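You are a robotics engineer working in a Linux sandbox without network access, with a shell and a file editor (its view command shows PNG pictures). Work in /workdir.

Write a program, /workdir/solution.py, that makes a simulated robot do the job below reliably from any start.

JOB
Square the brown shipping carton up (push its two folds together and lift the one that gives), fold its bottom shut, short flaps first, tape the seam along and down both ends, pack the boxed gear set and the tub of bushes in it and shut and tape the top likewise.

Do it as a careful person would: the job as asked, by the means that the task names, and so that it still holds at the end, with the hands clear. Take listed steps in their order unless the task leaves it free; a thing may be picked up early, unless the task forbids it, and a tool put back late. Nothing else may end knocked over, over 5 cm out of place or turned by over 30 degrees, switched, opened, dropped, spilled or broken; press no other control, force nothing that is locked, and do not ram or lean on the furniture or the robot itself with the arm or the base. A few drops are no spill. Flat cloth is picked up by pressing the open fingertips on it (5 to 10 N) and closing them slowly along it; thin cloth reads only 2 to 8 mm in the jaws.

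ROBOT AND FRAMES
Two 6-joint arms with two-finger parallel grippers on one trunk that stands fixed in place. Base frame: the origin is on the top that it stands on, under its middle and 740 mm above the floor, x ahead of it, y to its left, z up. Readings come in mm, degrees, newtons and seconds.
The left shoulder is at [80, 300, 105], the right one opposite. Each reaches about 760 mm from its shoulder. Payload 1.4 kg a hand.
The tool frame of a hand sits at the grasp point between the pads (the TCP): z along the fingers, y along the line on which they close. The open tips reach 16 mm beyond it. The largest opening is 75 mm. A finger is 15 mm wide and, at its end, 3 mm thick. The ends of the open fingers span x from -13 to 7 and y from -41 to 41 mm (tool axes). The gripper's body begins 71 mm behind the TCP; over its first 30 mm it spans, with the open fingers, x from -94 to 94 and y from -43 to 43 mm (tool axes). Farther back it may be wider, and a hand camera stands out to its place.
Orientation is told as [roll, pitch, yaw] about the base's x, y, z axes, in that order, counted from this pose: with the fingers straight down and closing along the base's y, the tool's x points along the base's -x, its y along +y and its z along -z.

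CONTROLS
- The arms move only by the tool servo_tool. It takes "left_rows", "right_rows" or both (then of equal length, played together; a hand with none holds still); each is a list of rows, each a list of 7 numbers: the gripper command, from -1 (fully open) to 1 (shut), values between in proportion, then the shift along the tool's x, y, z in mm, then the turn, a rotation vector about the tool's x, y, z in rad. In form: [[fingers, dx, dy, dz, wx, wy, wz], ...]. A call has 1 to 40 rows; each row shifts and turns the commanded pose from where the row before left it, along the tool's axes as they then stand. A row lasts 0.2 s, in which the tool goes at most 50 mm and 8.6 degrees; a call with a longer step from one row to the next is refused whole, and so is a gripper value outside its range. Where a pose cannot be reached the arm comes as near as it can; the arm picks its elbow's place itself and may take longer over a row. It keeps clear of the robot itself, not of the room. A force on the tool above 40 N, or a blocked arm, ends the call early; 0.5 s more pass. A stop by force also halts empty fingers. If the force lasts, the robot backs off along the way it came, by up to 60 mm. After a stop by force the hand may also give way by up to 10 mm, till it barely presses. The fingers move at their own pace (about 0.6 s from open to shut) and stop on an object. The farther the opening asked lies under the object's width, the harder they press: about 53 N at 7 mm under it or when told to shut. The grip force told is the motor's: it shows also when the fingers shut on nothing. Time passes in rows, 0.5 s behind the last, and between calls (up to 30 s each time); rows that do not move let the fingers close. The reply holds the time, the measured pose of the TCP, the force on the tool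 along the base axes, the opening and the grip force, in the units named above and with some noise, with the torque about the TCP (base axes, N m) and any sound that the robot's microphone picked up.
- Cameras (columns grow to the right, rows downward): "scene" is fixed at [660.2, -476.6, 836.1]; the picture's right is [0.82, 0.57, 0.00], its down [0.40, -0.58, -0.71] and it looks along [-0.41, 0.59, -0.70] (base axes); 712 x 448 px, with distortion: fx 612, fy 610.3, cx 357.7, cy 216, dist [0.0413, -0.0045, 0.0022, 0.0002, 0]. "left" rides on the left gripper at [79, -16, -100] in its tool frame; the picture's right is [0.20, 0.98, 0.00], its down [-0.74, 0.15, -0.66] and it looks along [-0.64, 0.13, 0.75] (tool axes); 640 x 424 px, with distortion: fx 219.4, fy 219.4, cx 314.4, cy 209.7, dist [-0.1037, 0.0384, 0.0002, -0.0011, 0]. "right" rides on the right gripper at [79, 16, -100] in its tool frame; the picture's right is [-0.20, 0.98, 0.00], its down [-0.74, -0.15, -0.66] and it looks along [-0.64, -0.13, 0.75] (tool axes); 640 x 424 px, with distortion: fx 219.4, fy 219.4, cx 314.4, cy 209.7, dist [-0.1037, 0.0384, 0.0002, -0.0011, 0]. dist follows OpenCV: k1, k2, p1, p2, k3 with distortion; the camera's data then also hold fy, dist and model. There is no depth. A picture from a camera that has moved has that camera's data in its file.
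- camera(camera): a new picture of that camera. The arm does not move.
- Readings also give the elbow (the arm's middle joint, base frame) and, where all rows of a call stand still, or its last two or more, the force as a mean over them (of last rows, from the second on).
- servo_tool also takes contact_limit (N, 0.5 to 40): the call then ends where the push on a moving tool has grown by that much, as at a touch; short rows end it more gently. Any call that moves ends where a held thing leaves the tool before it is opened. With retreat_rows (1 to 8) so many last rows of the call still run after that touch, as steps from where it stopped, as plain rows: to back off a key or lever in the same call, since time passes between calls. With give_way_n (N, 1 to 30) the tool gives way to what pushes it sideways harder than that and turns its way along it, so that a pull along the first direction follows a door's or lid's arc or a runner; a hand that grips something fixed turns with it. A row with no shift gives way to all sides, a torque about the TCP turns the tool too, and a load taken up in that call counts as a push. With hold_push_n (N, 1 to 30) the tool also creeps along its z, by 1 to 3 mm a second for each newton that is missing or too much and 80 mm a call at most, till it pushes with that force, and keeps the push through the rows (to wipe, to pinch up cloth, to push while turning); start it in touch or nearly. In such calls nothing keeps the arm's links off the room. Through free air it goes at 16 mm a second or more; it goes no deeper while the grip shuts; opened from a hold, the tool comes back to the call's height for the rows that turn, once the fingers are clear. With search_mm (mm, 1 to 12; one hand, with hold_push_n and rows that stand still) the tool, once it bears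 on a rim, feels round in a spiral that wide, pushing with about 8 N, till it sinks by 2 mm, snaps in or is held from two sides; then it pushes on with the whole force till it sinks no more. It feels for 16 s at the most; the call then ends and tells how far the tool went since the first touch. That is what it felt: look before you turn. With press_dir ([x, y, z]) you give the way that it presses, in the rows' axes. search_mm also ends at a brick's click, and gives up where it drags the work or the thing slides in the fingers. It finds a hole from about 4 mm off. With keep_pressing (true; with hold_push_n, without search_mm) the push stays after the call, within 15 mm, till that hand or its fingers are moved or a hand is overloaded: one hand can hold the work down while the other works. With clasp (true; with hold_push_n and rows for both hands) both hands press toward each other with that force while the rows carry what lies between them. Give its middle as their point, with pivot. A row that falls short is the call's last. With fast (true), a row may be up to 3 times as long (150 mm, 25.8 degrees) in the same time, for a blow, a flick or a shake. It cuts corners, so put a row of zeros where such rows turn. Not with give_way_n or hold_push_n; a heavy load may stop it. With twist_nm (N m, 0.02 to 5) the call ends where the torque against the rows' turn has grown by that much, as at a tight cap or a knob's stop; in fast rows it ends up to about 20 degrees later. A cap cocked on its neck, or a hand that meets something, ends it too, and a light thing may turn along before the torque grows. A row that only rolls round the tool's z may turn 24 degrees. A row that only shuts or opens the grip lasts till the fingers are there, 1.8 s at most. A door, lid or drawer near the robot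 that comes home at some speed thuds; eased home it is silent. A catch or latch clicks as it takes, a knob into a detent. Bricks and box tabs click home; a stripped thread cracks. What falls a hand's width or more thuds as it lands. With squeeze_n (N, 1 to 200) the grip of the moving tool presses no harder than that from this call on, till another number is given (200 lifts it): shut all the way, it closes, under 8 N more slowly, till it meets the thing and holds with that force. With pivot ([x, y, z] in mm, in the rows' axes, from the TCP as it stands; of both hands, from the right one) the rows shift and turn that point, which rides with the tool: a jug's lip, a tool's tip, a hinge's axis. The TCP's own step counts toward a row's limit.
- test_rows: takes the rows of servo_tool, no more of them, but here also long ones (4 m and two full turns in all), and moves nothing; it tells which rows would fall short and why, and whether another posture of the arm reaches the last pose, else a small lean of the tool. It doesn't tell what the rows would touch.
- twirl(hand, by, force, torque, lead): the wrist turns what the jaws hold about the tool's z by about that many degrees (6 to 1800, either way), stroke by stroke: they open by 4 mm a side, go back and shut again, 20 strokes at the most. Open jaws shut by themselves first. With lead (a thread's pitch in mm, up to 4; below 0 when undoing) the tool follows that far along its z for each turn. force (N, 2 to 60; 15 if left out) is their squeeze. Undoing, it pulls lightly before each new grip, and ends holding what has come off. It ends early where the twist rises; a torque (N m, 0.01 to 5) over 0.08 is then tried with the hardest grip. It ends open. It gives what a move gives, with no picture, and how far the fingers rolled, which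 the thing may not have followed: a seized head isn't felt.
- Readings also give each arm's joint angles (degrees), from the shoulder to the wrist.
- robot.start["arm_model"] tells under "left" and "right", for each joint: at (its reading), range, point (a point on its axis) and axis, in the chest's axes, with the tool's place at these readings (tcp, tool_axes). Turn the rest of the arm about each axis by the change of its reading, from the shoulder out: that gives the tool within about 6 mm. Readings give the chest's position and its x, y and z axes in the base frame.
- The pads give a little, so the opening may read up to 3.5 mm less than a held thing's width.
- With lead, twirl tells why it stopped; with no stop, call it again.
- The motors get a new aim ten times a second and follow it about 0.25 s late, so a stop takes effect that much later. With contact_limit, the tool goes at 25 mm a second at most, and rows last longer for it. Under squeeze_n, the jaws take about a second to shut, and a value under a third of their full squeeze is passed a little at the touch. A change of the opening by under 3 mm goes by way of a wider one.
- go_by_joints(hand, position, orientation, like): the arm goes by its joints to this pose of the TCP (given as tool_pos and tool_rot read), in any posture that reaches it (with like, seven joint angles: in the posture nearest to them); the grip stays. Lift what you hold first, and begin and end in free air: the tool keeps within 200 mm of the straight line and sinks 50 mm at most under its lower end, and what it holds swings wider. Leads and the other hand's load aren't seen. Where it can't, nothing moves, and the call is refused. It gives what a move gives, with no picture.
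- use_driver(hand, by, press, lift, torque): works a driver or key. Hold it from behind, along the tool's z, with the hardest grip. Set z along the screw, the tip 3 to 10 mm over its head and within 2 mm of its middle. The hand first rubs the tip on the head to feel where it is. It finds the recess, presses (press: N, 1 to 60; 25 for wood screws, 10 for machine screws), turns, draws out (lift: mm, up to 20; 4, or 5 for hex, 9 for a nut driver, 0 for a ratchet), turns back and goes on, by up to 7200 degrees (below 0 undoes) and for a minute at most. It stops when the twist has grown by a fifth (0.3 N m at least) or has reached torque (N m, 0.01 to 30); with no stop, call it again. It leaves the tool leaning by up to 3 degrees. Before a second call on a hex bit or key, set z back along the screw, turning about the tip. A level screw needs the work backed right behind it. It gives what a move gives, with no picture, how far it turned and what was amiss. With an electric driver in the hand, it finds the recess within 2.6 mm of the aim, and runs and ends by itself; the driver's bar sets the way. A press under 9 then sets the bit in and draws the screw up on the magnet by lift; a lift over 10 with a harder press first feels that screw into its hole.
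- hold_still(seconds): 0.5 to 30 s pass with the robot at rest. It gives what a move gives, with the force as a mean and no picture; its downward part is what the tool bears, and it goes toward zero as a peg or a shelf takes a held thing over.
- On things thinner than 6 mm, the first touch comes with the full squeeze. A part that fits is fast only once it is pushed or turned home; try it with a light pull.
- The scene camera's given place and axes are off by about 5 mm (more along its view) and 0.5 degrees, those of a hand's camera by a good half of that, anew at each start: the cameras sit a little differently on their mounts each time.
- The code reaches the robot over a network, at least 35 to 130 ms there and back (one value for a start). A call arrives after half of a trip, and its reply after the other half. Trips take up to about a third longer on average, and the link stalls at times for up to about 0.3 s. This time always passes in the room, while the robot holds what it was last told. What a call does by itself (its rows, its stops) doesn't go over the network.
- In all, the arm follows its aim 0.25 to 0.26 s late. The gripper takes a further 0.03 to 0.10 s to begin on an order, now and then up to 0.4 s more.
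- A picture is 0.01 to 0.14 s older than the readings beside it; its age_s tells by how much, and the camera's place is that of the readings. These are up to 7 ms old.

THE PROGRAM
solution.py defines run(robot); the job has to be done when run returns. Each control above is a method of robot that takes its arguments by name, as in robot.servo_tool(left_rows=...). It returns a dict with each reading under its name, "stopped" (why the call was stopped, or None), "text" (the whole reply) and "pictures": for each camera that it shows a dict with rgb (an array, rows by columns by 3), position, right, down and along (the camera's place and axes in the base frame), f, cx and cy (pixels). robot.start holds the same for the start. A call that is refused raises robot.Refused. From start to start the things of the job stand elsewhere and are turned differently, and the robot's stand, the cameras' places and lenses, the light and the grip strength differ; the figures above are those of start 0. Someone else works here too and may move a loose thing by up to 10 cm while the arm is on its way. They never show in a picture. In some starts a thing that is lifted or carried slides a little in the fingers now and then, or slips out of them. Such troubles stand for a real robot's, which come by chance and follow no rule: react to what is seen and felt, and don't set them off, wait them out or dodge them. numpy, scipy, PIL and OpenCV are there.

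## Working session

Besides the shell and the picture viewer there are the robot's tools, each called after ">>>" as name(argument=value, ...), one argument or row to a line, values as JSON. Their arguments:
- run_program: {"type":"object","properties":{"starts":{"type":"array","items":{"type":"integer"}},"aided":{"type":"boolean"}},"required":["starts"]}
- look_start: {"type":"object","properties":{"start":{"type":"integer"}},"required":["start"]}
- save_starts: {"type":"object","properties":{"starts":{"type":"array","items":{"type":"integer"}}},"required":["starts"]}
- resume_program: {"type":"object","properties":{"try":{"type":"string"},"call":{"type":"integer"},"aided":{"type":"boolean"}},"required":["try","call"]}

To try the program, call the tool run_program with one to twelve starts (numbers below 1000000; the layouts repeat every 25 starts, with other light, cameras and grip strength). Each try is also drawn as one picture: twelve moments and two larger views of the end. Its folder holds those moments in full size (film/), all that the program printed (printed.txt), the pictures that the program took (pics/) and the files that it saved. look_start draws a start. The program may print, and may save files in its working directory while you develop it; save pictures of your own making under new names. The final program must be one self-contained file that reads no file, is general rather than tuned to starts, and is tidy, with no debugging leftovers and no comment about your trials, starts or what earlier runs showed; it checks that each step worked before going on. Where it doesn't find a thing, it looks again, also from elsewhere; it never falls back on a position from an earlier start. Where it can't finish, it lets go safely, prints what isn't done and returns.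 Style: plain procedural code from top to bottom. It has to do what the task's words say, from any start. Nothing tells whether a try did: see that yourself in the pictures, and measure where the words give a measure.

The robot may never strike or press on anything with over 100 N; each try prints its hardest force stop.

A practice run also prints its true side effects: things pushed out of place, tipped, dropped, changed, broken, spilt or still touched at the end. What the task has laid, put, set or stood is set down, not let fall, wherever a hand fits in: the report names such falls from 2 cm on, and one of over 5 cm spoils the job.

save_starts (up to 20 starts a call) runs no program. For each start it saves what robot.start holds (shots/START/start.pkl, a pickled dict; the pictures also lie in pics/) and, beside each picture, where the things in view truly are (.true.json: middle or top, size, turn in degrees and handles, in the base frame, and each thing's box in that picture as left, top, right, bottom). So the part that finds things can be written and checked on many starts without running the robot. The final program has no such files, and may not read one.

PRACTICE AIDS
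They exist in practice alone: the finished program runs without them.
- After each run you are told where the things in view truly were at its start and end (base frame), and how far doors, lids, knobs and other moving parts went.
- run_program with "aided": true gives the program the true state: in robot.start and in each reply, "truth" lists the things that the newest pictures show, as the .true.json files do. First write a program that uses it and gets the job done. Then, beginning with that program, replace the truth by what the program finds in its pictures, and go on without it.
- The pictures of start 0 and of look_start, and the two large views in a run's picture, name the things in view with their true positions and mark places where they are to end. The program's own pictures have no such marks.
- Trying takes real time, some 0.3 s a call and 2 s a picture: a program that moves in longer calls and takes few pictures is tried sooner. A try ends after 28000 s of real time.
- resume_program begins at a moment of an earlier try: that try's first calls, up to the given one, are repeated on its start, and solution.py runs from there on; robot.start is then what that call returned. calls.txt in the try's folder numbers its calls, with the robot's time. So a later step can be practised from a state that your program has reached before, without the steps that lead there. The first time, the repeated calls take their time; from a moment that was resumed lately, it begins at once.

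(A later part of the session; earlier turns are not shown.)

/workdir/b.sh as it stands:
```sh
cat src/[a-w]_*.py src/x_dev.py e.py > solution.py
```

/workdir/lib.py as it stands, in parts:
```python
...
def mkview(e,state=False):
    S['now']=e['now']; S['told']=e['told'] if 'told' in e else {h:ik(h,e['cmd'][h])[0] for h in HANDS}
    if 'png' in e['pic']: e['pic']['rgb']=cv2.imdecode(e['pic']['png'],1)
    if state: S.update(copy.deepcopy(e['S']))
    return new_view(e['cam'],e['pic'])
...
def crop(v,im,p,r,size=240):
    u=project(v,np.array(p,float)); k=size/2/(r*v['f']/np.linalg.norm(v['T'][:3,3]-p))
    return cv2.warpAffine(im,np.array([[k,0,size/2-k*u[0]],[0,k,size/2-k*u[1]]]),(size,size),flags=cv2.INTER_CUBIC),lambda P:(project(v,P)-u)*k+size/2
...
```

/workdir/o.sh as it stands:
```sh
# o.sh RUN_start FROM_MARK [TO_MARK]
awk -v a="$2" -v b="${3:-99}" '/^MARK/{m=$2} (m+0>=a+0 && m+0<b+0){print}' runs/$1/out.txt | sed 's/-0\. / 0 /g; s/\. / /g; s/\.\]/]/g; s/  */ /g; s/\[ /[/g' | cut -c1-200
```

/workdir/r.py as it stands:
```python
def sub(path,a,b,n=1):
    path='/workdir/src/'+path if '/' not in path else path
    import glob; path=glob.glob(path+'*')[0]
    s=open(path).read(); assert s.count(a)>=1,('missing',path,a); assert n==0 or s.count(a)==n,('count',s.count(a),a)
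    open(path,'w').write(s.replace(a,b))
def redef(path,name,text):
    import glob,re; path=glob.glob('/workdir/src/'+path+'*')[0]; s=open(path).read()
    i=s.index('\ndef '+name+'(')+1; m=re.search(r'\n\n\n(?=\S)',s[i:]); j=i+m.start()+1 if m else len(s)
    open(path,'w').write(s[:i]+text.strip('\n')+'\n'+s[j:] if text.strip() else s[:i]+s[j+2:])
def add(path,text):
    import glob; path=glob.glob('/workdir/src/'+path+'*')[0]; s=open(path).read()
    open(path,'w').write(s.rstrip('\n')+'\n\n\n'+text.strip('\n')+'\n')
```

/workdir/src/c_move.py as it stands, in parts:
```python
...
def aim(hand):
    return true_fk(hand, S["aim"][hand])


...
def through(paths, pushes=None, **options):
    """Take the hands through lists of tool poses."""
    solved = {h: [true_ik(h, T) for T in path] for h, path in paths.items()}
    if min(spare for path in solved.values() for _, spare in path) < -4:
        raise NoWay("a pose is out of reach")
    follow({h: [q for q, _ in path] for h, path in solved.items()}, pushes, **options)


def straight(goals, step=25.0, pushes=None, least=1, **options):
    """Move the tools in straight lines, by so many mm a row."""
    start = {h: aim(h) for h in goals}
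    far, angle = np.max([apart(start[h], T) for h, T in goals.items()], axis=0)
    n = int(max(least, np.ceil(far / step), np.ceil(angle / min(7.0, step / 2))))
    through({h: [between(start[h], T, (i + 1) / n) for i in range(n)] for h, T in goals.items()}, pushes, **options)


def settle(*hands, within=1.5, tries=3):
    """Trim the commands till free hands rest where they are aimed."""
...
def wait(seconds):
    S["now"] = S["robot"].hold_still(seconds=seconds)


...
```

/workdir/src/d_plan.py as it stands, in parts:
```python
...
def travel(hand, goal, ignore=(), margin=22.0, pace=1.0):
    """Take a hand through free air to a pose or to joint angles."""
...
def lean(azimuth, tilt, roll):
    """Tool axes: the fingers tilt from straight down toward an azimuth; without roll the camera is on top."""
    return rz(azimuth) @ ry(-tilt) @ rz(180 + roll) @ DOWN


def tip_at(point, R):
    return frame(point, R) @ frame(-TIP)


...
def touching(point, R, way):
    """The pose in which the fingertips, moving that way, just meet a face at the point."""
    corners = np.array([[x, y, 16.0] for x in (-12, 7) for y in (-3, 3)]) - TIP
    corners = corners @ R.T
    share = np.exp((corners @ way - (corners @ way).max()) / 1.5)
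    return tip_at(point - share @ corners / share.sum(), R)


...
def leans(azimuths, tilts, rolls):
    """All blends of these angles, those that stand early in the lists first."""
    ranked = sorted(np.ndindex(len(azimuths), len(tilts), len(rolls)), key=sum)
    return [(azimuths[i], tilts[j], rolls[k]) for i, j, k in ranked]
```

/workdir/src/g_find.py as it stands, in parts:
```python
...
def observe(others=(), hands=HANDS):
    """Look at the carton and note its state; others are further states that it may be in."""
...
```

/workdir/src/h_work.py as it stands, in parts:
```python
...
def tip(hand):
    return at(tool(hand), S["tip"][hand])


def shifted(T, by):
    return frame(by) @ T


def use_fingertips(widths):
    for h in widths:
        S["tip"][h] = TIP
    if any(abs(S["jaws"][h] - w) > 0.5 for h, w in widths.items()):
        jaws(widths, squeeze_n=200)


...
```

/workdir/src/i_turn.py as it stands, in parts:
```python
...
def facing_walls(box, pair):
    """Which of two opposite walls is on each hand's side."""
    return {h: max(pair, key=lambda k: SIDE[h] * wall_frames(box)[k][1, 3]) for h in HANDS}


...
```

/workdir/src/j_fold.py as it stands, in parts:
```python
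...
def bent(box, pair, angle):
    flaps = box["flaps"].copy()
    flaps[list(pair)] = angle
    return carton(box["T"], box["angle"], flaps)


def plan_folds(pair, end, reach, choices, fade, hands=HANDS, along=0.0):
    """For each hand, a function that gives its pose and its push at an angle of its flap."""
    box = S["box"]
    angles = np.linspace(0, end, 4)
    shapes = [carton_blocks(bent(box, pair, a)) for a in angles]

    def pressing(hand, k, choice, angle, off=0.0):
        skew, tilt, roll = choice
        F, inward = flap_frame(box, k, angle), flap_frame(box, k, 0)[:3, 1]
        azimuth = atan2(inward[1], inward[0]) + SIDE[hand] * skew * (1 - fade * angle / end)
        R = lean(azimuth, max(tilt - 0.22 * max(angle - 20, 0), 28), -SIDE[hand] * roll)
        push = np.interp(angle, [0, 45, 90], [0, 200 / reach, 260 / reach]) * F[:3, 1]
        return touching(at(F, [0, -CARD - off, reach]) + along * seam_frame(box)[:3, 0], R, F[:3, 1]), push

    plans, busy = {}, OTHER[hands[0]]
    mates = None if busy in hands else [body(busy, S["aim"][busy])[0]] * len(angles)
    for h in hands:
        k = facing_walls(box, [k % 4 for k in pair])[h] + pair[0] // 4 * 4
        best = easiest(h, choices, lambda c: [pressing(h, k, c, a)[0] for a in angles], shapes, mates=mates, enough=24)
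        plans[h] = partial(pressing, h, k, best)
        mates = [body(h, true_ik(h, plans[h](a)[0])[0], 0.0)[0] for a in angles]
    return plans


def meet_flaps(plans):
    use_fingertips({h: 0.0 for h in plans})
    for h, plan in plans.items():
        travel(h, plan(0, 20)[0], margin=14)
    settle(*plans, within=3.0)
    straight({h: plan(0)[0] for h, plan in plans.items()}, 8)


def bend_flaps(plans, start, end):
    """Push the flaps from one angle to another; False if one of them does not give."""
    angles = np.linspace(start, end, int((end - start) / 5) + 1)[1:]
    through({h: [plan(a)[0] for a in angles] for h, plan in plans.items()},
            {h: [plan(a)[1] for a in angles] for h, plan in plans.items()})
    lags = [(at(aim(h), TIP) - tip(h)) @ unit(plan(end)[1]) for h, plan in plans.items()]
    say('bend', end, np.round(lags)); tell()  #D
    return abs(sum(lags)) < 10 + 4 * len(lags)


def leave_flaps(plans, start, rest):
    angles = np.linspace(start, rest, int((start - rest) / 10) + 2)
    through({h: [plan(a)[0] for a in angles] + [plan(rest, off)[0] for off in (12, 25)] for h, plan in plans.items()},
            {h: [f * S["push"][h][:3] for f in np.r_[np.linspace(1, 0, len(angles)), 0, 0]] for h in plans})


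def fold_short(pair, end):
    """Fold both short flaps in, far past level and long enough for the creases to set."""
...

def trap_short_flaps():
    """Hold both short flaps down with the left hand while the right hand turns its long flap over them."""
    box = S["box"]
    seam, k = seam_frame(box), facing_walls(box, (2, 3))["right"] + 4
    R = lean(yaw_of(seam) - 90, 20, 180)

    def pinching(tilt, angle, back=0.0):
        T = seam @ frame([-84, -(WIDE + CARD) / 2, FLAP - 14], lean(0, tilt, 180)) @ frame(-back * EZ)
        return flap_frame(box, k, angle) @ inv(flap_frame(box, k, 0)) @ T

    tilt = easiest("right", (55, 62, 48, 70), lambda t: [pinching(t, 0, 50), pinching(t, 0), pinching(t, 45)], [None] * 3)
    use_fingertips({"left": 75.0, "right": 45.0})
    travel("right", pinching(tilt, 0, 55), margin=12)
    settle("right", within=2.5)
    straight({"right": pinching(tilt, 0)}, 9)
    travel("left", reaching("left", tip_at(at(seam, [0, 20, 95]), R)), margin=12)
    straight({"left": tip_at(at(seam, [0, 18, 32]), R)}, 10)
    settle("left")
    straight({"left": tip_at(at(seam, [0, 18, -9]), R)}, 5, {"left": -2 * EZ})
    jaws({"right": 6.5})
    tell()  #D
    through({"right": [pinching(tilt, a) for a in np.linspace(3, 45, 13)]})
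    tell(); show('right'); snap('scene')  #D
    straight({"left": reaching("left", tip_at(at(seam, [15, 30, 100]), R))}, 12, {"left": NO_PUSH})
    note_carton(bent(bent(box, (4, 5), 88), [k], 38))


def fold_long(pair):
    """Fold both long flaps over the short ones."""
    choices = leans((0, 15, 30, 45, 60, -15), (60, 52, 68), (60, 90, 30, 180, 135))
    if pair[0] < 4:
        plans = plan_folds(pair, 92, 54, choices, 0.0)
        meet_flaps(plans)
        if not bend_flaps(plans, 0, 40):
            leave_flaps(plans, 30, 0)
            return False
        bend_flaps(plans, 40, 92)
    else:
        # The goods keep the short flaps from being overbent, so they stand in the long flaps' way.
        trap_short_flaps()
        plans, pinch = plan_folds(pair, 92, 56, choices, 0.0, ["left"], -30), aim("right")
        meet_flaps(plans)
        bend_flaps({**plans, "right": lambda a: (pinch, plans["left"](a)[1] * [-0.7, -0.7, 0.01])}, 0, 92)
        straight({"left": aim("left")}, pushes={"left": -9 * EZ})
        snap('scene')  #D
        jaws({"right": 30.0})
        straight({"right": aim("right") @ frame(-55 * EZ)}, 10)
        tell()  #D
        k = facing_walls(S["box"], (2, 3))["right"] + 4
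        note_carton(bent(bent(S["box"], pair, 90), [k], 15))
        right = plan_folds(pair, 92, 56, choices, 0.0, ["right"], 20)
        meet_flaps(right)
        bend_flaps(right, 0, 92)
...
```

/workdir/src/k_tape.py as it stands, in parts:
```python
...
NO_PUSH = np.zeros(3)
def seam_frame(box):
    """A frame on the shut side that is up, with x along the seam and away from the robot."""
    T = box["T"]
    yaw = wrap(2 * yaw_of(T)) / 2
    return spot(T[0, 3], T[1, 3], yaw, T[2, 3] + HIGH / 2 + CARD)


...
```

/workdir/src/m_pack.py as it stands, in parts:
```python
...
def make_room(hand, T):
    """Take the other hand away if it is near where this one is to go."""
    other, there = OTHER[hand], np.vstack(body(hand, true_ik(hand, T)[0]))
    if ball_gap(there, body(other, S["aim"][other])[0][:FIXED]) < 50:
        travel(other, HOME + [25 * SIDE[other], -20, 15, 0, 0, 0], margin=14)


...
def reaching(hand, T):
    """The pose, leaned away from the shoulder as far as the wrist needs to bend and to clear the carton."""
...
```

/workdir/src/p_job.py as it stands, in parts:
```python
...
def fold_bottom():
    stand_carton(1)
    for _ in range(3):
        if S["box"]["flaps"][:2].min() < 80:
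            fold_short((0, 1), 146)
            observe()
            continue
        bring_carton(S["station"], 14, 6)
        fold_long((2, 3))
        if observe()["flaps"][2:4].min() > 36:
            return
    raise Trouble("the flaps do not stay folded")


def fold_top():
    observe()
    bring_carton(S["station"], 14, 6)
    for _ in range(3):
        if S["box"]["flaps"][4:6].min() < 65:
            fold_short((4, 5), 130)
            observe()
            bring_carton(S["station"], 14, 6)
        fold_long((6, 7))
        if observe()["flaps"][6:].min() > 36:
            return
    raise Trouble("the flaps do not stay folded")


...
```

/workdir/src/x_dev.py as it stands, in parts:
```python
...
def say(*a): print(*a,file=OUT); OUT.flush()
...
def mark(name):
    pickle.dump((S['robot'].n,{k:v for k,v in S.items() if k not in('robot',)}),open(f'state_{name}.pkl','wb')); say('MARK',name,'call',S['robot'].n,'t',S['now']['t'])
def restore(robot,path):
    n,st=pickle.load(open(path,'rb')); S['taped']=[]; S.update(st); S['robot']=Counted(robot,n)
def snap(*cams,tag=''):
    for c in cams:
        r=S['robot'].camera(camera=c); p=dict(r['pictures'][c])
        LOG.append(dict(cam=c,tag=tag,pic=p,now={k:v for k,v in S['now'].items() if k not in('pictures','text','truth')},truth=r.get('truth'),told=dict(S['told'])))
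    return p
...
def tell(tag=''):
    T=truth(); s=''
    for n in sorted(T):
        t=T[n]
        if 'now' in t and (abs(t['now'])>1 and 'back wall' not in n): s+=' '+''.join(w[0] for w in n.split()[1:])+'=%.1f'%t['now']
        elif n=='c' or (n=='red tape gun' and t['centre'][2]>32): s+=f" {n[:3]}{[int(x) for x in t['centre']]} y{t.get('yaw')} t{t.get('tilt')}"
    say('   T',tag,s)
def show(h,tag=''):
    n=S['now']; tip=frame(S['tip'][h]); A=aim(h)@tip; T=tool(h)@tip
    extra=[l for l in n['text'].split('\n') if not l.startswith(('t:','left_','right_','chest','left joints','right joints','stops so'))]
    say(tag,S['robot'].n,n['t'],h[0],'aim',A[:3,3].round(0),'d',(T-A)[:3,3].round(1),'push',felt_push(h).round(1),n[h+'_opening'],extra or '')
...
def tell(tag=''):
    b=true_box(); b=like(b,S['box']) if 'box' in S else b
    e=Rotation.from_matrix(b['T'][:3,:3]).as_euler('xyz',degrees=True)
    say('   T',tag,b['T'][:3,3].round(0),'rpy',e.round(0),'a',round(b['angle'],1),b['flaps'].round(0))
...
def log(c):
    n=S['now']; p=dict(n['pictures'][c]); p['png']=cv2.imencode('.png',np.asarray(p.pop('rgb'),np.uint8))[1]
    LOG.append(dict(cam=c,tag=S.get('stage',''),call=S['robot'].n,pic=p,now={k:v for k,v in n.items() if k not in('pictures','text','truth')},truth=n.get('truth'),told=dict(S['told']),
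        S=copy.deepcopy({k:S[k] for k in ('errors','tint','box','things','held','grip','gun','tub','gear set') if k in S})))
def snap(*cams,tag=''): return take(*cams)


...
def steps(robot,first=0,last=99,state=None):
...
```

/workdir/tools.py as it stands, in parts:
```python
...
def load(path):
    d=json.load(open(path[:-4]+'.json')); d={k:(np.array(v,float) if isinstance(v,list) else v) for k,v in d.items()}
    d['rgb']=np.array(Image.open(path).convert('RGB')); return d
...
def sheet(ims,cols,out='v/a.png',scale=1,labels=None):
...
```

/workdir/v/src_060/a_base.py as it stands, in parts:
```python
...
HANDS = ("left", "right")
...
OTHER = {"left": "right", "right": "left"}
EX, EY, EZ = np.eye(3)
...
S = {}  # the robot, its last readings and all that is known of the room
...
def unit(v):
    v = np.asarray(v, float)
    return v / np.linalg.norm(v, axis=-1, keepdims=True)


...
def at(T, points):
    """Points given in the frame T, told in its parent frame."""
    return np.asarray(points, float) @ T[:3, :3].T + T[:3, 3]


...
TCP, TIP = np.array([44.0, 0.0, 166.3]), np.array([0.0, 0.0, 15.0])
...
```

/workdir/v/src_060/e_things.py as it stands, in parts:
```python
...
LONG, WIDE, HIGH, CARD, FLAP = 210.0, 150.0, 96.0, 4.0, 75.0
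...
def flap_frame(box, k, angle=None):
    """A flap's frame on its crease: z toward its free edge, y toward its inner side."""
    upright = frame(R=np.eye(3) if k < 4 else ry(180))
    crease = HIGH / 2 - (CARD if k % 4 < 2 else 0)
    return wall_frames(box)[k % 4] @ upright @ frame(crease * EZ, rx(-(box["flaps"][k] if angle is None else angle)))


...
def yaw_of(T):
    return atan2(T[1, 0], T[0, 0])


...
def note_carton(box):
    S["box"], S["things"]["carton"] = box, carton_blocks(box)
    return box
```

View /workdir/v/a.png

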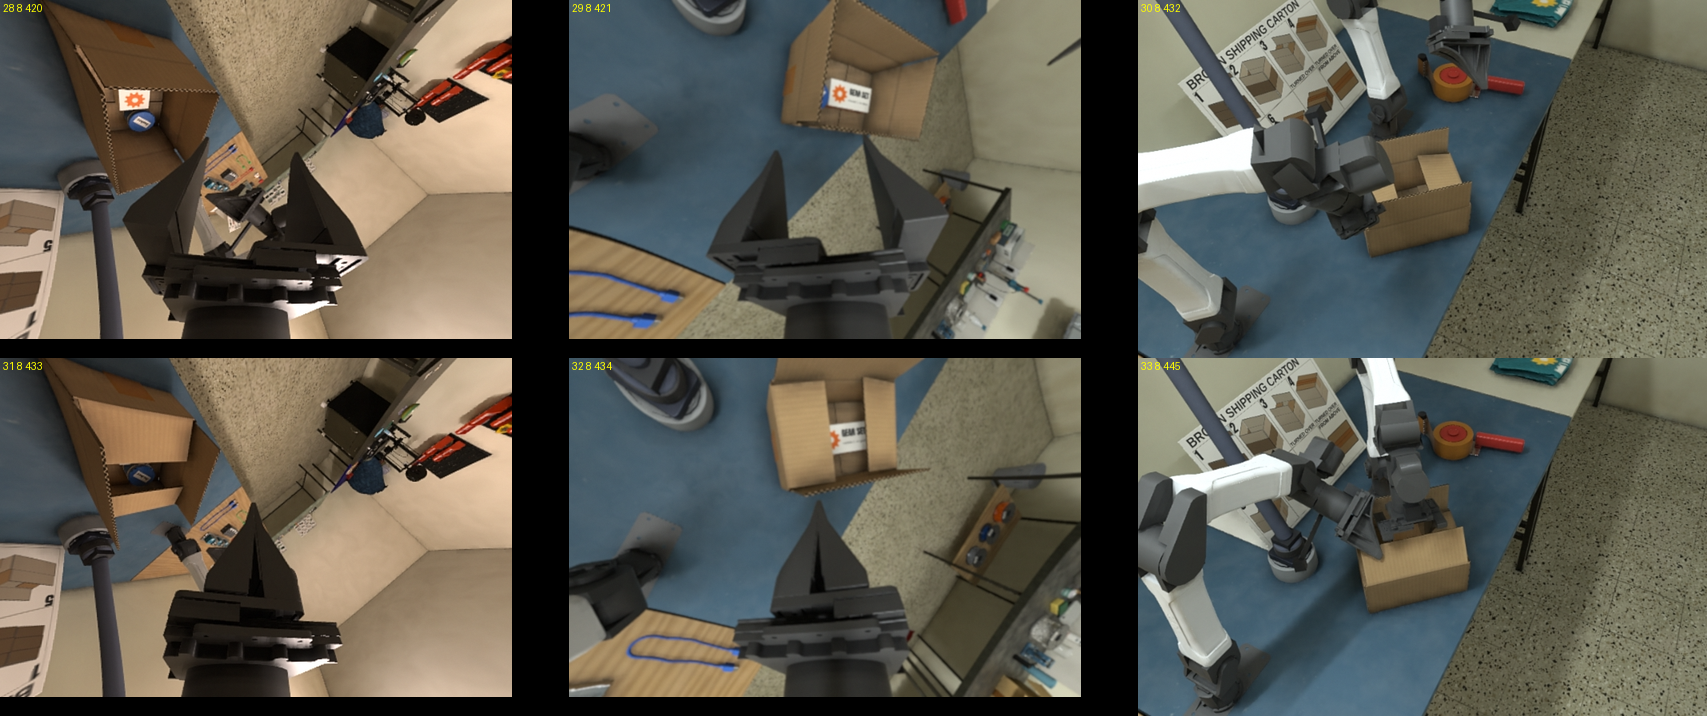

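View /workdir/runs/063_start9/film.png

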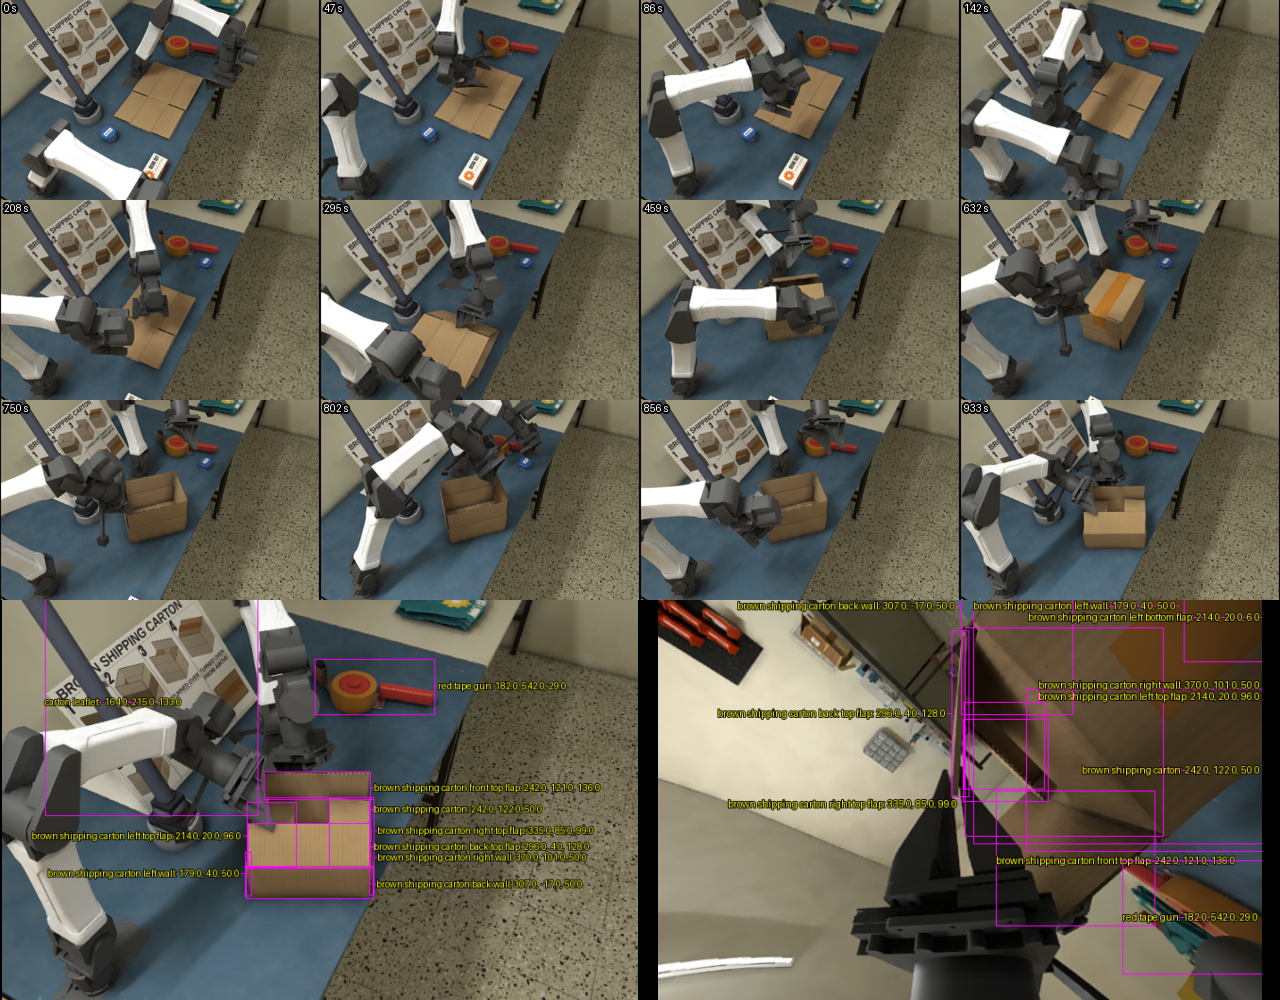

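```bash
cd /workdir && for n in 051 052 053 054 055 056 057 058; do d=$(ls -d runs/${n}_*|head -1); echo "== $d $(grep -c pinching $d/solution.py)"; grep "^   T" $d/out.txt | sed 's/-0\. / 0 /g; s/\. / /g; s/\.\]/]/g; s/  */ /g; s/\[ /[/g' | awk 'NR<=14' | cut -c1-90 | uniq | tail -8; done
```

```text
== runs/051_start9 0
 T [238 80 52] rpy [180 1 90] a 89.9 [90 90 90 90 0 -10 1 -0]
 T [239 70 76] rpy [180 16 90] a 89.9 [90 90 90 90 0 -4 1 -0]
 T [236 84 51] rpy [-180 0 90] a 89.9 [90 90 90 90 0 -1 1 -0]
 T [237 88 51] rpy [180 0 90] a 89.9 [90 90 90 90 0 -5 1 -0]
 T [237 89 51] rpy [180 0 90] a 89.9 [90 90 90 90 0 -2 1 -0]
== runs/052_start9 0
 T [237 78 51] rpy [180 0 90] a 89.9 [90 90 90 90 0 0 1 -0]
 T [244 80 51] rpy [180 0 89] a 89.9 [90 90 90 90 0 0 1 -0]
 T [244 79 51] rpy [180 0 89] a 89.9 [90 90 90 90 0 0 0 -0]
 T [260 77 247] rpy [-178 2 92] a 89.8 [90 90 90 90 0 0 -1 -0]
== runs/053_start9 0
 T [237 97 52] rpy [180 0 40] a 89.9 [90 90 90 90 0 0 1 -0]
 T [238 98 51] rpy [-180 0 40] a 89.9 [90 90 90 90 0 0 1 -0]
 T [245 109 63] rpy [180 -8 39] a 89.9 [90 90 90 90 40 -10 1 -0]
 T [231 101 51] rpy [-180 0 41] a 89.9 [90 90 90 90 67 -1 1 -0]
 T [223 94 51] rpy [-180 0 40] a 89.9 [90 90 90 90 148 -1 1 -1]
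 T [218 105 220] rpy [155 10 38] a 89.9 [90 90 90 90 134 -1 1 -1]
== runs/054_start9 0
 T [237 97 53] rpy [-180 1 40] a 89.9 [90 90 90 90 0 0 1 -0]
 T [237 98 51] rpy [-180 0 39] a 89.9 [90 90 90 90 0 0 1 -0]
 T [248 106 51] rpy [-180 0 41] a 89.9 [90 90 90 90 0 0 1 -0]
 T [249 106 51] rpy [-180 0 41] a 89.9 [90 90 90 90 0 0 1 -0]
 T [249 106 51] rpy [-180 0 41] a 89.9 [90 90 90 90 0 0 1 0]
== runs/055_start9 0
== runs/056_start9 0
 T [248 106 51] rpy [-180 0 41] a 89.9 [90 90 90 90 0 0 1 0]
 T [248 106 50] rpy [-180 0 41] a 89.9 [90 90 90 90 129 116 1 0]
 T [248 107 50] rpy [-180 0 41] a 89.9 [90 90 90 90 78 70 -2 0]
== runs/057_start9 0
 T [249 106 50] rpy [-180 0 41] a 89.9 [90 90 90 90 78 79 1 0]
 T [248 106 50] rpy [-180 0 41] a 89.9 [90 90 90 90 95 96 1 0]
 T [229 127 50] rpy [180 0 41] a 89.9 [90 90 90 90 97 98 1 7]
 T [223 134 50] rpy [-180 0 39] a 90.0 [90 90 90 90 78 79 1 1]
 T [211 144 51] rpy [180 0 38] a 90.0 [90 90 90 90 87 79 4 1]
 T [211 145 51] rpy [180 0 38] a 90.0 [90 90 90 90 88 79 4 1]
 T [203 155 50] rpy [-180 0 40] a 90.0 [90 90 90 90 78 79 -2 1]
 T [212 141 51] rpy [-180 0 49] a 90.0 [90 90 90 90 78 126 -1 -4]
== runs/058_start9 0
 T [249 106 50] rpy [-180 0 41] a 89.9 [90 90 90 90 96 96 1 0]
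 T [249 106 50] rpy [-180 0 41] a 89.9 [90 90 90 90 96 97 1 2]
 T [249 106 50] rpy [-180 0 41] a 89.9 [90 90 90 90 98 99 1 2]
 T [250 102 51] rpy [-180 0 39] a 89.9 [90 90 90 90 95 99 1 -7]
 T [256 93 63] rpy [-169 0 38] a 89.9 [90 90 90 90 78 79 13 7]
 T [265 78 50] rpy [-180 0 34] a 90.0 [90 90 90 90 78 79 15 14]
 T [266 78 50] rpy [180 0 34] a 89.9 [90 90 90 90 84 84 20 28]
 T [361 -223 50] rpy [-180 0 -6] a 89.9 [90 90 90 90 80 80 8 17]
```

```bash
cd /workdir && sh o.sh 058_start9 0 | cut -c1-130 | tail -26;  sh o.sh 059_start9 0 | cut -c1-130 | head -16
```

```text
 T [249 106 50] rpy [-180 0 41] a 89.9 [90 90 90 90 96 96 1 0]
easiest right 16 [15 82]
 T [249 106 50] rpy [-180 0 41] a 89.9 [90 90 90 90 96 97 1 2]
 309 653.0 r aim [289 68 176] d [-0.4 -1.5 -0.7] push [-0.6 1.2 -3.6] 0.0 
 T [249 106 50] rpy [-180 0 41] a 89.9 [90 90 90 90 98 99 1 2]
 310 656.6 r aim [255 107 152] d [15.1 -4.9 4.9] push [-2.9 6.5 -6.4] 0.0 
 ! 312 ['the left forearm leant on something, up to 8 N']
 T [250 102 51] rpy [-180 0 39] a 89.9 [90 90 90 90 95 99 1 -7]
 313 667.7 r aim [274 78 139] d [11.6 19.3 28.2] push [-2.6 -5.5 -5.2] 0.0 
bend 45 [10]
 T [256 93 63] rpy [-169 0 38] a 89.9 [90 90 90 90 78 79 13 7]
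bend 92 [1 49]
 T [265 78 50] rpy [-180 0 34] a 90.0 [90 90 90 90 78 79 15 14]
 T [266 78 50] rpy [180 0 34] a 89.9 [90 90 90 90 84 84 20 28]
True
 T [361 -223 50] rpy [-180 0 -6] a 89.9 [90 90 90 90 80 80 8 17]
MARK long call 325 t 706.3
Traceback (most recent call last):
 File "solution.py", line 1339, in run
 try: trial(robot)
 File "solution.py", line 1401, in trial
 assert S['box']['flaps'][6:].min()>35
AssertionError


real 109
 T [249 106 50] rpy [-180 0 41] a 89.9 [90 90 90 90 78 79 1 0]
easiest right -3 48
 T [248 106 50] rpy [-180 0 41] a 89.9 [90 90 90 90 96 96 1 0]
 T [246 110 50] rpy [-180 0 39] a 89.9 [90 90 90 90 97 97 1 34]
 308 653.5 r aim [218 30 138] d [2.2 -4.1 3 ] push [-0.1 0.8 -0.1] 8.0 
easiest left 23 [-15 52 90]
bend 92 [14]
 T [262 92 49] rpy [180 0 27] a 89.9 [90 90 90 90 88 88 69 38]
 T [258 99 49] rpy [180 0 23] a 89.9 [90 90 90 90 89 89 85 19]
easiest right 25 [15 60 60]
bend 92 [-6]
 T [255 104 49] rpy [180 0 22] a 89.9 [90 90 90 90 90 90 90 90]
 T [255 104 49] rpy [180 0 22] a 89.9 [90 90 90 90 90 90 90 90]
True
 T [255 104 49] rpy [180 0 22] a 89.9 [90 90 90 90 87 87 53 53]
MARK long call 328 t 708.5
```

```bash
cd /workdir && cat > e.py <<'E'
def trial(robot):
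    restore(robot,'/workdir/runs/063_start9/state_8.pkl')
    observe(); fold_short((4,5),132); observe(); mark('s')
    box=S['box']; seam=seam_frame(box); pair=(6,7)
    R = lean(yaw_of(seam) - 90, 20, 180)
    use_fingertips({"left": 75.0, "right": 0.0})
    make_room("left",reaching("left", tip_at(at(seam, [0, 20, 95]), R)))
    travel("left", reaching("left", tip_at(at(seam, [0, 20, 95]), R)), margin=12)
    straight({"left": tip_at(at(seam, [0, 18, 32]), R)}, 10)
    settle("left")
    straight({"left": tip_at(at(seam, [0, 18, -13]), R)}, 5, {"left": -2.5 * EZ})
    show('left'); tell()
    k = facing_walls(box, (2, 3))["right"] + 4
    choices = leans((0, 15, 30, 45, 60, -15), (60, 52, 68), (60, 90, 30, 180, 135))
    plan=plan_folds(pair, 92, 56, choices, 0.0, ["right"])['right']
    def pose(a,off=0):
        return shifted(plan(a,off)[0],np.interp(a,[0,60],[12,-6])*flap_frame(box,k,a)[:3,2])
    travel('right',pose(0,20),margin=14); settle('right'); straight({'right':pose(0)},6)
    for a0 in range(0,90,6):
        A=np.linspace(a0,a0+6,16 if a0<54 else 5)[1:]
        through({'right':[pose(a) for a in A]},{'right':[np.interp(a,[0,8,50,90],[0,1,2.5,4.5])*(flap_frame(box,k,a)[:3,:3]@[0,1,-0.8]) for a in A]})
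        show('right',str(a0+6)); snap('scene'); tell()
E
sh b.sh
```

```text
(no output)
```

>>> resume_program(
  try="063_start9",
  call=416,
  aided=true,
)

```text
start 9: the program ran to its end; ended at 960 s after 57 calls; force stops 0; side effects: order box left top is still touched; order box back top is still touched; order box right top is still touched; picture: runs/064_start9/film.png
truly, at the start (base frame, mm): brown shipping carton middle [215.0, 140.0, 2.0], turned 90.0 degrees; boxed gear set middle [346.0, -104.0, 18.0], turned 88.0 degrees; brown shipping carton inside top [257.0, 140.0, 79.0], turned 90.0 degrees; tub of bushes middle [132.0, -51.0, 19.0], turned 80.0 degrees; brown shipping carton back bottom flap middle [301.0, 290.0, 11.0], turned to 0.0 degrees (shut 90.0, open 0.0); blue plug middle [325.0, -444.0, 7.0], turned -90.0 degrees; brown shipping carton back wall middle [215.0, 290.0, 11.0], turned to 178.0 degrees (shut 90.0, open 0.0); brown shipping carton front bottom flap middle [301.0, 140.0, 2.0], turned to 0.0 degrees (shut 90.0, open 0.0); brown shipping carton left bottom flap middle [297.0, 110.0, 8.0], turned to 0.0 degrees (shut 90.0, open 0.0); blue plug middle [325.0, -496.0, 7.0], turned -90.0 degrees; brown shipping carton left wall middle [215.0, 110.0, 8.0], turned to 2.0 degrees (shut 90.0, open 0.0); brown shipping carton back top flap middle [129.0, 290.0, 11.0], turned to 0.0 degrees (shut 90.0, open 0.0); blue motor lead middle [201.0, -470.0, 3.0]; brown shipping carton front top flap middle [129.0, 140.0, 2.0], turned to 0.0 degrees (shut 90.0, open 0.0); brown shipping carton left top flap middle [133.0, 110.0, 8.0], turned to 0.0 degrees (shut 90.0, open 0.0); red tape gun middle [186.0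, 541.0, 29.0], turned -170.0 degrees
truly, at the end (base frame, mm): brown shipping carton middle [189.0, 156.0, 50.0], turned 44.0 degrees; tub of bushes middle [211.0, 49.0, 26.0], turned 93.0 degrees; brown shipping carton back top flap middle [270.0, 63.0, 121.0], turned to 53.3 degrees (shut 90.0, open 0.0); brown shipping carton front top flap middle [190.0, 155.0, 136.0], turned to 1.0 degrees (shut 90.0, open 0.0); brown shipping carton right top flap middle [290.0, 147.0, 87.0], turned to 101.4 degrees (shut 90.0, open 0.0); brown shipping carton left top flap middle [191.0, 49.0, 86.0], turned to 102.2 degrees (shut 90.0, open 0.0); brown shipping carton back wall middle [291.0, 41.0, 50.0], turned to 87.8 degrees (shut 90.0, open 0.0); brown shipping carton right bottom flap middle [289.0, 147.0, 5.0], turned to 89.7 degrees (shut 90.0, open 0.0); brown shipping carton left bottom flap middle [192.0, 50.0, 5.0], turned to 89.7 degrees (shut 90.0, open 0.0); brown shipping carton right wall middle [318.0, 172.0, 50.0], turned to 92.2 degrees (shut 90.0, open 0.0); brown shipping carton left wall middle [163.0, 24.0, 50.0], turned to 92.2 degrees (shut 90.0, open 0.0); carton leaflet middle [-164.0, 215.0, 133.0], turned 90.0 degrees; red tape gun middle [182.0, 542.0, 29.0], turned -169.0 degrees
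truly, parts that move: brown shipping carton back bottom flap turns from 90 (shut) to 0 (open) degrees: 0 at the start, 0 to 90.4 on the way, 90 at the end; brown shipping carton back wall turns from 90 (shut) to 0 (open) degrees: 178 at the start, 87.8 to 178 on the way, 87.8 at the end; brown shipping carton front bottom flap turns from 90 (shut) to 0 (open) degrees: 0 at the start, 0 to 90.3 on the way, 90 at the end; brown shipping carton left bottom flap turns from 90 (shut) to 0 (open) degrees: 0 at the start, 0 to 92.5 on the way, 89.7 at the end; brown shipping carton left wall turns from 90 (shut) to 0 (open) degrees: 2 at the start, 2 to 92.2 on the way, 92.2 at the end; brown shipping carton back top flap turns from 90 (shut) to 0 (open) degrees: 0 at the start, -0.2 to 53.3 on the way, 53.3 at the end; brown shipping carton front top flap turns from 90 (shut) to 0 (open) degrees: 0 at the start, 0 to 1.1 on the way, 1 at the end; brown shipping carton left top flap turns from 90 (shut) to 0 (open) degrees: 0 at the start, 0 to 129.1 on the way, 102.2 at the end
```

```bash
cd /workdir; ls runs | tail -1; sh o.sh $(ls runs | tail -1) 0
```

```text
064_start9
 V 0.76 [249 93 50] yaw 43 a 93 [90 90 90 90 -2 1 1 1] | err [4 2 -1] 0.1 0.6 [0 0 0 0 -2 1 0 1]
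easiest left 12 [45 45 180]
easiest right 28 [-15 52 180]
bend 132 [-7 -3]
 T [246 92 50] rpy [-180 0 43] a 92.2 [90 90 90 90 129 131 1 -0]
 T [246 92 50] rpy [-180 0 43] a 92.2 [90 90 90 90 129 131 1 -0]
 V 0.83 [250 94 50] yaw 43 a 93 [90 90 90 90 78 81 1 1] | err [4 3 -0] 0.5 0.4 [0 0 0 0 0 2 0 1]
MARK s call 434 t 898.1
 441 911.5 l aim [238 108 89] d [-0.9 1.7 -2.9] push [-1.1 0.5 1.4] 75.1 
 T [246 92 50] rpy [-180 0 43] a 92.2 [90 90 90 90 99 99 1 -0]
easiest right 22 [15 68 90]
6 444 920.2 r aim [303 41 163] d [3.3 -1.3 -2.6] push [-0.9 0.6 -0.5] 0.0 
 T [246 92 50] rpy [-180 0 43] a 92.2 [90 90 90 90 100 99 1 3]
12 446 924.0 r aim [298 46 161] d [4.1 -2.3 -0.6] push [-1.5 1.4 -1.3] 0.0 
 T [246 92 51] rpy [-180 0 43] a 92.2 [90 90 90 90 100 100 1 7]
18 448 927.8 r aim [294 50 159] d [5.9 -3 1.4] push [-1.8 2.6 -2.1] 0.0 
 T [245 93 50] rpy [180 0 44] a 92.2 [90 90 90 90 100 100 1 10]
24 450 931.5 r aim [290 55 156] d [7 -3.3 3.7] push [-2.8 2.1 -3.4] 0.0 
 T [245 94 50] rpy [180 0 44] a 92.2 [90 90 90 90 101 100 1 14]
30 452 935.3 r aim [286 58 152] d [6.7 -3.4 6.1] push [-2.3 3.2 -4 ] 0.0 
 T [241 98 50] rpy [180 0 44] a 92.2 [90 90 90 90 101 100 1 13]
36 454 939.1 r aim [283 62 148] d [6.5 -3.2 8 ] push [-2.2 2.8 -4.5] 0.0 
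 T [240 98 51] rpy [180 0 44] a 92.2 [90 90 90 90 101 101 1 17]
42 456 942.8 r aim [280 64 144] d [7.2 -3.1 9.6] push [-2.7 2.1 -5.3] 0.0 
 T [240 98 51] rpy [180 0 44] a 92.2 [90 90 90 90 102 101 1 22]
48 458 946.6 r aim [278 67 139] d [7.4 -3.3 10.9] push [-2.5 2.1 -5.7] 0.0 
 T [240 98 50] rpy [-180 0 44] a 92.2 [90 90 90 90 102 101 1 26]
54 460 950.4 r aim [275 68 134] d [7.6 -2.7 11.5] push [-2.4 1.2 -6 ] 0.0 
 T [240 98 50] rpy [-180 0 44] a 92.2 [90 90 90 90 102 101 1 32]
60 462 951.9 r aim [274 69 129] d [7.3 -2.1 12.7] push [-2.2 0.5 -6.6] 0.0 
 T [240 98 50] rpy [-180 0 44] a 92.2 [90 90 90 90 102 101 1 36]
66 464 953.5 r aim [271 71 125] d [7.3 -1.7 13 ] push [-1.5 0.4 -6.6] 0.0 
 T [240 98 50] rpy [-180 0 44] a 92.2 [90 90 90 90 102 101 1 42]
72 466 955.0 r aim [268 72 120] d [7.9 -0.7 13.7] push [-1.2 -0.3 -7 ] 0.0 
 T [240 98 50] rpy [-180 0 44] a 92.2 [90 90 90 90 102 101 1 48]
78 468 956.6 r aim [266 73 115] d [9.5 -1.2 17.6] push [-1.3 0.2 -8.4] 0.0 
 T [240 98 50] rpy [-180 0 44] a 92.2 [90 90 90 90 102 101 1 48]
84 470 958.1 r aim [264 73 110] d [11.4 -1.1 21.7] push [-1.2 0.1 -9.1] 0.0 
 T [240 98 50] rpy [-180 0 44] a 92.2 [90 90 90 90 102 101 1 50]
90 472 959.6 r aim [262 73 105] d [12.3 0.1 24.2] push [-0.9 -0.1 -9.9] 0.0 
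 T [240 98 50] rpy [-180 0 44] a 92.2 [90 90 90 90 102 101 1 53]
real 85
```

```bash
cd /workdir && cat > q.py <<'E'
# crops round the carton: q.py RUN cols radius size range
from lib import *
import sys
L=pickle.load(open(sorted(glob.glob('runs/'+sys.argv[1]+'*'))[-1]+'/log.pkl','rb')); I=list(eval(sys.argv[5])); ims=[]
for i in I:
    v=mkview(L[i],True); ims.append(crop(v,v['rgb'],S['box']['T'][:3,3]+[0,0,50],float(sys.argv[3]),int(sys.argv[4]))[0])
sheet(ims,int(sys.argv[2]),labels=[f"{i%len(L)} c{L[i]['call']}" for i in I])
E
python3 q.py 064 4 200 380 '[-15,-11,-6,-1]'
```

```text
(no output)
```

View /workdir/v/a.png

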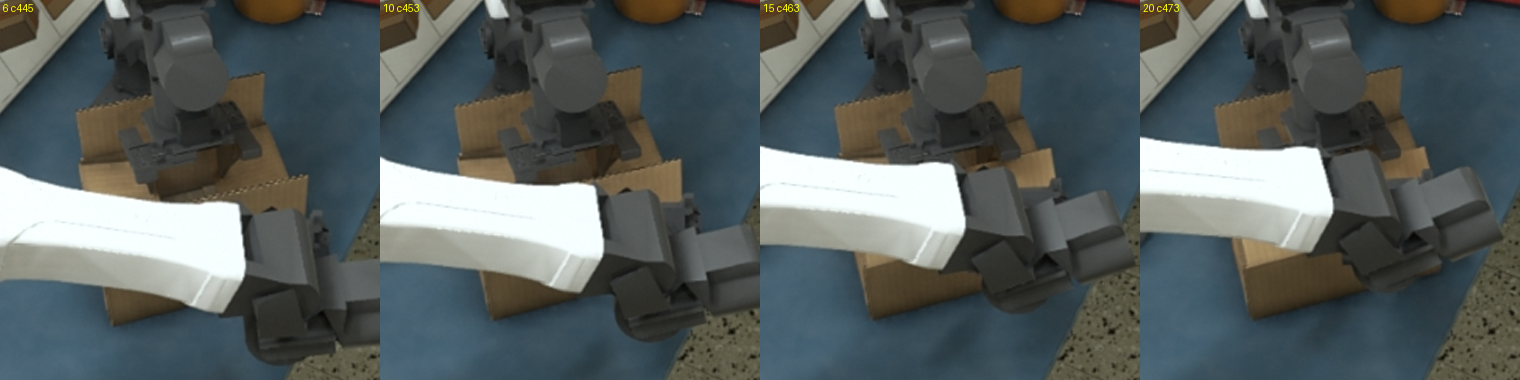

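```bash
cd /workdir && cat > ed.py <<'E'
from r import *
sub('j_','hands=HANDS, along=0.0):','hands=HANDS, steep=0.0):')
sub('j_','''at an angle of its flap."""''','''at an angle of its flap.

    A steep push also bears toward the crease, which keeps the carton from sliding away.
    """''')
sub('j_','''        push = np.interp(angle, [0, 45, 90], [0, 200 / reach, 260 / reach]) * F[:3, 1]
        return touching(at(F, [0, -CARD - off, reach]) + along * seam_frame(box)[:3, 0], R, F[:3, 1]), push
''','''        force = np.interp(angle, [0, 20, 90], [0, 1.15, 1.35]) * (WIDE if k % 4 < 2 else LONG) / reach
        push = force * (F[:3, 1] - steep * np.interp(angle, [45, 80], [1, 0]) * F[:3, 2])
        return touching(at(F, [0, -CARD - off, reach]), R, F[:3, 1]), push
''')
redef('j_','bend_flaps','''
def bend_flaps(plans, start, end, step=5.0, brace=None):
    """Push the flaps from one angle to another; False if one of them does not give. A bracing hand stays and pushes back."""
    angles = np.linspace(start, end, int((end - start) / step) + 1)[1:]
    paths, pushes = ({h: [plan(a)[k] for a in angles] for h, plan in plans.items()} for k in (0, 1))
    if brace:
        paths[brace] = [aim(brace)] * len(angles)
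        pushes[brace] = [S["push"][brace][2] * EZ - push * [0.5, 0.5, 0] for push in pushes[OTHER[brace]]]
    through(paths, pushes)
    lags = [(at(aim(h), TIP) - tip(h)) @ unit(plan(end)[1]) for h, plan in plans.items()]
    say('bend', end, np.round(lags)); tell()  #D
    return sum(lags) < 10 + 4 * len(lags)
''')
redef('j_','trap_short_flaps','''
def fold_one_by_one(pair, choices):
    """Fold the long flaps over short ones that stand a little open and would jam them.

    The left hand holds the short flaps down till the right hand's long flap covers them.
    """
    seam, k = seam_frame(S["box"]), facing_walls(S["box"], (2, 3))["right"] + pair[0] - 2
    R = lean(yaw_of(seam) - 90, 20, 180)
    above = reaching("left", tip_at(at(seam, [0, 24, 95]), R))
    use_fingertips({"left": 75.0})
    make_room("left", above)
    travel("left", above, margin=12)
    straight({"left": tip_at(at(seam, [0, 22, 32]), R)}, 10)
    settle("left")
    straight({"left": tip_at(at(seam, [0, 22, -13]), R)}, 5, {"left": -3 * EZ})
    right = plan_folds(pair, 92, 62, choices, 0.0, ["right"], 0.65)
    meet_flaps(right)
    if not bend_flaps(right, 0, 44, 1.0, "left"):
        leave_flaps(right, 30, 0)
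        straight({"left": above}, 12, {"left": NO_PUSH})
        return None
    straight({"left": above}, 12, {"left": NO_PUSH})
    tell()  #D
    bend_flaps(right, 44, 92, 3.0)
    straight({"right": aim("right")}, pushes={"right": -11 * EZ})
    note_carton(bent(bent(S["box"], [k - 2 for k in pair], 90), [k], 90))
    left = plan_folds(pair, 92, 56, choices, 0.0, ["left"], 0.4)
    meet_flaps(left)
    bend_flaps(left, 0, 92, 3.0, "right")
    return {**left, **right}
''')
redef('j_','fold_long','''
def fold_long(pair):
    """Fold both long flaps over the short ones, and hold them till the creases have set."""
    choices, short = leans((0, 15, 30, 45, 60, -15), (60, 52, 68), (60, 90, 30, 180, 135)), [k - 2 for k in pair]
    if S["box"]["flaps"][short].min() > 86 and pair[0] < 4:
        plans = plan_folds(pair, 92, 54, choices, 0.0)
        meet_flaps(plans)
        if not bend_flaps(plans, 0, 40):
            return leave_flaps(plans, 30, 0)
        bend_flaps(plans, 40, 92)
    else:
        plans = fold_one_by_one(pair, choices)
    if plans:
        wait(15)
        tell()  #D
        leave_flaps(plans, 92, 40)
        note_carton(bent(bent(S["box"], pair, 52), short, 90))
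''')
sub('p_','(0, 1), 146','(0, 1), 150')
sub('p_','(4, 5), 130','(4, 5), 128')
E
python3 ed.py; cat > e.py <<'E'
def trial(robot): steps(robot,8,state='063_start9')
E
sh b.sh
```

```text
(no output)
```

>>> resume_program(
  try="063_start9",
  call=416,
  aided=true,
)

```text
start 9: the program ran to its end; ended at 982 s after 52 calls; force stops 0; side effects: none; picture: runs/065_start9/film.png
truly, at the start (base frame, mm): brown shipping carton middle [215.0, 140.0, 2.0], turned 90.0 degrees; boxed gear set middle [346.0, -104.0, 18.0], turned 88.0 degrees; brown shipping carton inside top [257.0, 140.0, 79.0], turned 90.0 degrees; tub of bushes middle [132.0, -51.0, 19.0], turned 80.0 degrees; brown shipping carton back bottom flap middle [301.0, 290.0, 11.0], turned to 0.0 degrees (shut 90.0, open 0.0); blue plug middle [325.0, -444.0, 7.0], turned -90.0 degrees; brown shipping carton back wall middle [215.0, 290.0, 11.0], turned to 178.0 degrees (shut 90.0, open 0.0); brown shipping carton front bottom flap middle [301.0, 140.0, 2.0], turned to 0.0 degrees (shut 90.0, open 0.0); brown shipping carton left bottom flap middle [297.0, 110.0, 8.0], turned to 0.0 degrees (shut 90.0, open 0.0); blue plug middle [325.0, -496.0, 7.0], turned -90.0 degrees; brown shipping carton left wall middle [215.0, 110.0, 8.0], turned to 2.0 degrees (shut 90.0, open 0.0); brown shipping carton back top flap middle [129.0, 290.0, 11.0], turned to 0.0 degrees (shut 90.0, open 0.0); blue motor lead middle [201.0, -470.0, 3.0]; brown shipping carton front top flap middle [129.0, 140.0, 2.0], turned to 0.0 degrees (shut 90.0, open 0.0); brown shipping carton left top flap middle [133.0, 110.0, 8.0], turned to 0.0 degrees (shut 90.0, open 0.0); red tape gun middle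 [186.0, 541.0, 29.0], turned -170.0 degrees
truly, at the end (base frame, mm): brown shipping carton middle [166.0, 209.0, 50.0], turned 32.0 degrees; boxed gear set middle [233.0, 155.0, 25.0], turned 34.0 degrees; tub of bushes middle [167.0, 102.0, 26.0], turned 83.0 degrees; brown shipping carton back top flap middle [245.0, 78.0, 136.0], turned to 1.3 degrees (shut 90.0, open 0.0); brown shipping carton left top flap middle [147.0, 106.0, 102.0], turned to 77.6 degrees (shut 90.0, open 0.0); brown shipping carton back wall middle [246.0, 78.0, 50.0], turned to 89.6 degrees (shut 90.0, open 0.0); brown shipping carton right top flap middle [265.0, 180.0, 102.0], turned to 78.9 degrees (shut 90.0, open 0.0); brown shipping carton front top flap middle [167.0, 207.0, 136.0], turned to 3.4 degrees (shut 90.0, open 0.0); brown shipping carton left wall middle [115.0, 87.0, 50.0], turned to 90.4 degrees (shut 90.0, open 0.0); brown shipping carton right wall middle [297.0, 200.0, 50.0], turned to 90.4 degrees (shut 90.0, open 0.0); brown shipping carton left bottom flap middle [148.0, 107.0, 5.0], turned to 89.7 degrees (shut 90.0, open 0.0); brown shipping carton right bottom flap middle [264.0, 180.0, 5.0], turned to 89.7 degrees (shut 90.0, open 0.0); brown shipping carton front bottom flap middle [186.0, 177.0, 2.0], turned to 90.0 degrees (shut 90.0, open 0.0)
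truly, parts that move: brown shipping carton back bottom flap turns from 90 (shut) to 0 (open) degrees: 0 at the start, 0 to 90.1 on the way, 90 at the end; brown shipping carton back wall turns from 90 (shut) to 0 (open) degrees: 178 at the start, 87.8 to 178 on the way, 89.6 at the end; brown shipping carton front bottom flap turns from 90 (shut) to 0 (open) degrees: 0 at the start, 0 to 90.2 on the way, 90 at the end; brown shipping carton left bottom flap turns from 90 (shut) to 0 (open) degrees: 0 at the start, 0 to 89.9 on the way, 89.7 at the end; brown shipping carton left wall turns from 90 (shut) to 0 (open) degrees: 2 at the start, 2 to 92.2 on the way, 90.4 at the end; brown shipping carton back top flap turns from 90 (shut) to 0 (open) degrees: 0 at the start, -0.2 to 10.6 on the way, 1.3 at the end; brown shipping carton front top flap turns from 90 (shut) to 0 (open) degrees: 0 at the start, -2.9 to 17.4 on the way, 3.4 at the end; brown shipping carton left top flap turns from 90 (shut) to 0 (open) degrees: 0 at the start, 0 to 128.9 on the way, 77.6 at the end
```

```bash
cd /workdir; ls runs | tail -1; sh o.sh $(ls runs | tail -1) 0
```

```text
065_start9
 V 0.77 [249 94 50] yaw 43 a 93 [90 90 90 90 -3 1 2 -0] | err [4 3 -1] 0.1 0.8 [0 0 0 0 -3 1 1 0]
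easiest left 11 [45 45 180]
easiest right 25 [-15 60 180]
bend 128 [-8 -4]
 T [246 91 50] rpy [180 0 43] a 92.2 [90 90 90 90 127 130 1 -0]
 T [246 91 50] rpy [180 0 43] a 92.2 [90 90 90 90 129 131 1 -0]
 V 0.85 [250 94 50] yaw 43 a 93 [90 90 90 90 78 80 1 1] | err [5 3 -0] 0.3 0.4 [0 0 0 0 0 1 0 1]
easiest right 22 [15 68 90]
bend 44 [-8]
 T [226 112 50] rpy [180 0 43] a 92.2 [90 90 90 90 101 100 1 7]
 T [220 119 50] rpy [-180 0 42] a 92.2 [90 90 90 90 82 79 1 3]
bend 92 [-7]
 T [204 137 50] rpy [-180 0 36] a 92.2 [90 90 90 90 78 79 1 2]
easiest left 24 [30 60 180]
 F 455 [26, 2] bend_flaps
bend 92 [-11]
 T [217 135 50] rpy [180 0 35] a 90.5 [90 90 90 90 78 80 13 1]
 T [217 135 50] rpy [180 0 35] a 90.4 [90 90 90 90 79 82 17 1]
ANCHOR left [-0.8 0.9 1.9 5.8 -4.4 -1.2]
 V 0.36 [204 177 50] yaw 132 a 100 [90 90 90 90 2 75 44 54] | err [-2 34 0] 80.0 9.2 [0 0 0 0 -77 -3 43 50]
 V 0.3 [208 180 50] yaw 130 a 97 [90 90 90 90 89 90 61 88] | err [2 36 -0] 82.3 7.0 [0 0 0 0 10 13 60 84]
EXC Trouble('the carton is not seen as it should be') run:2177 > trial:2249 > steps:2244 > fold_top:2083 > observe:1277
real 90
```

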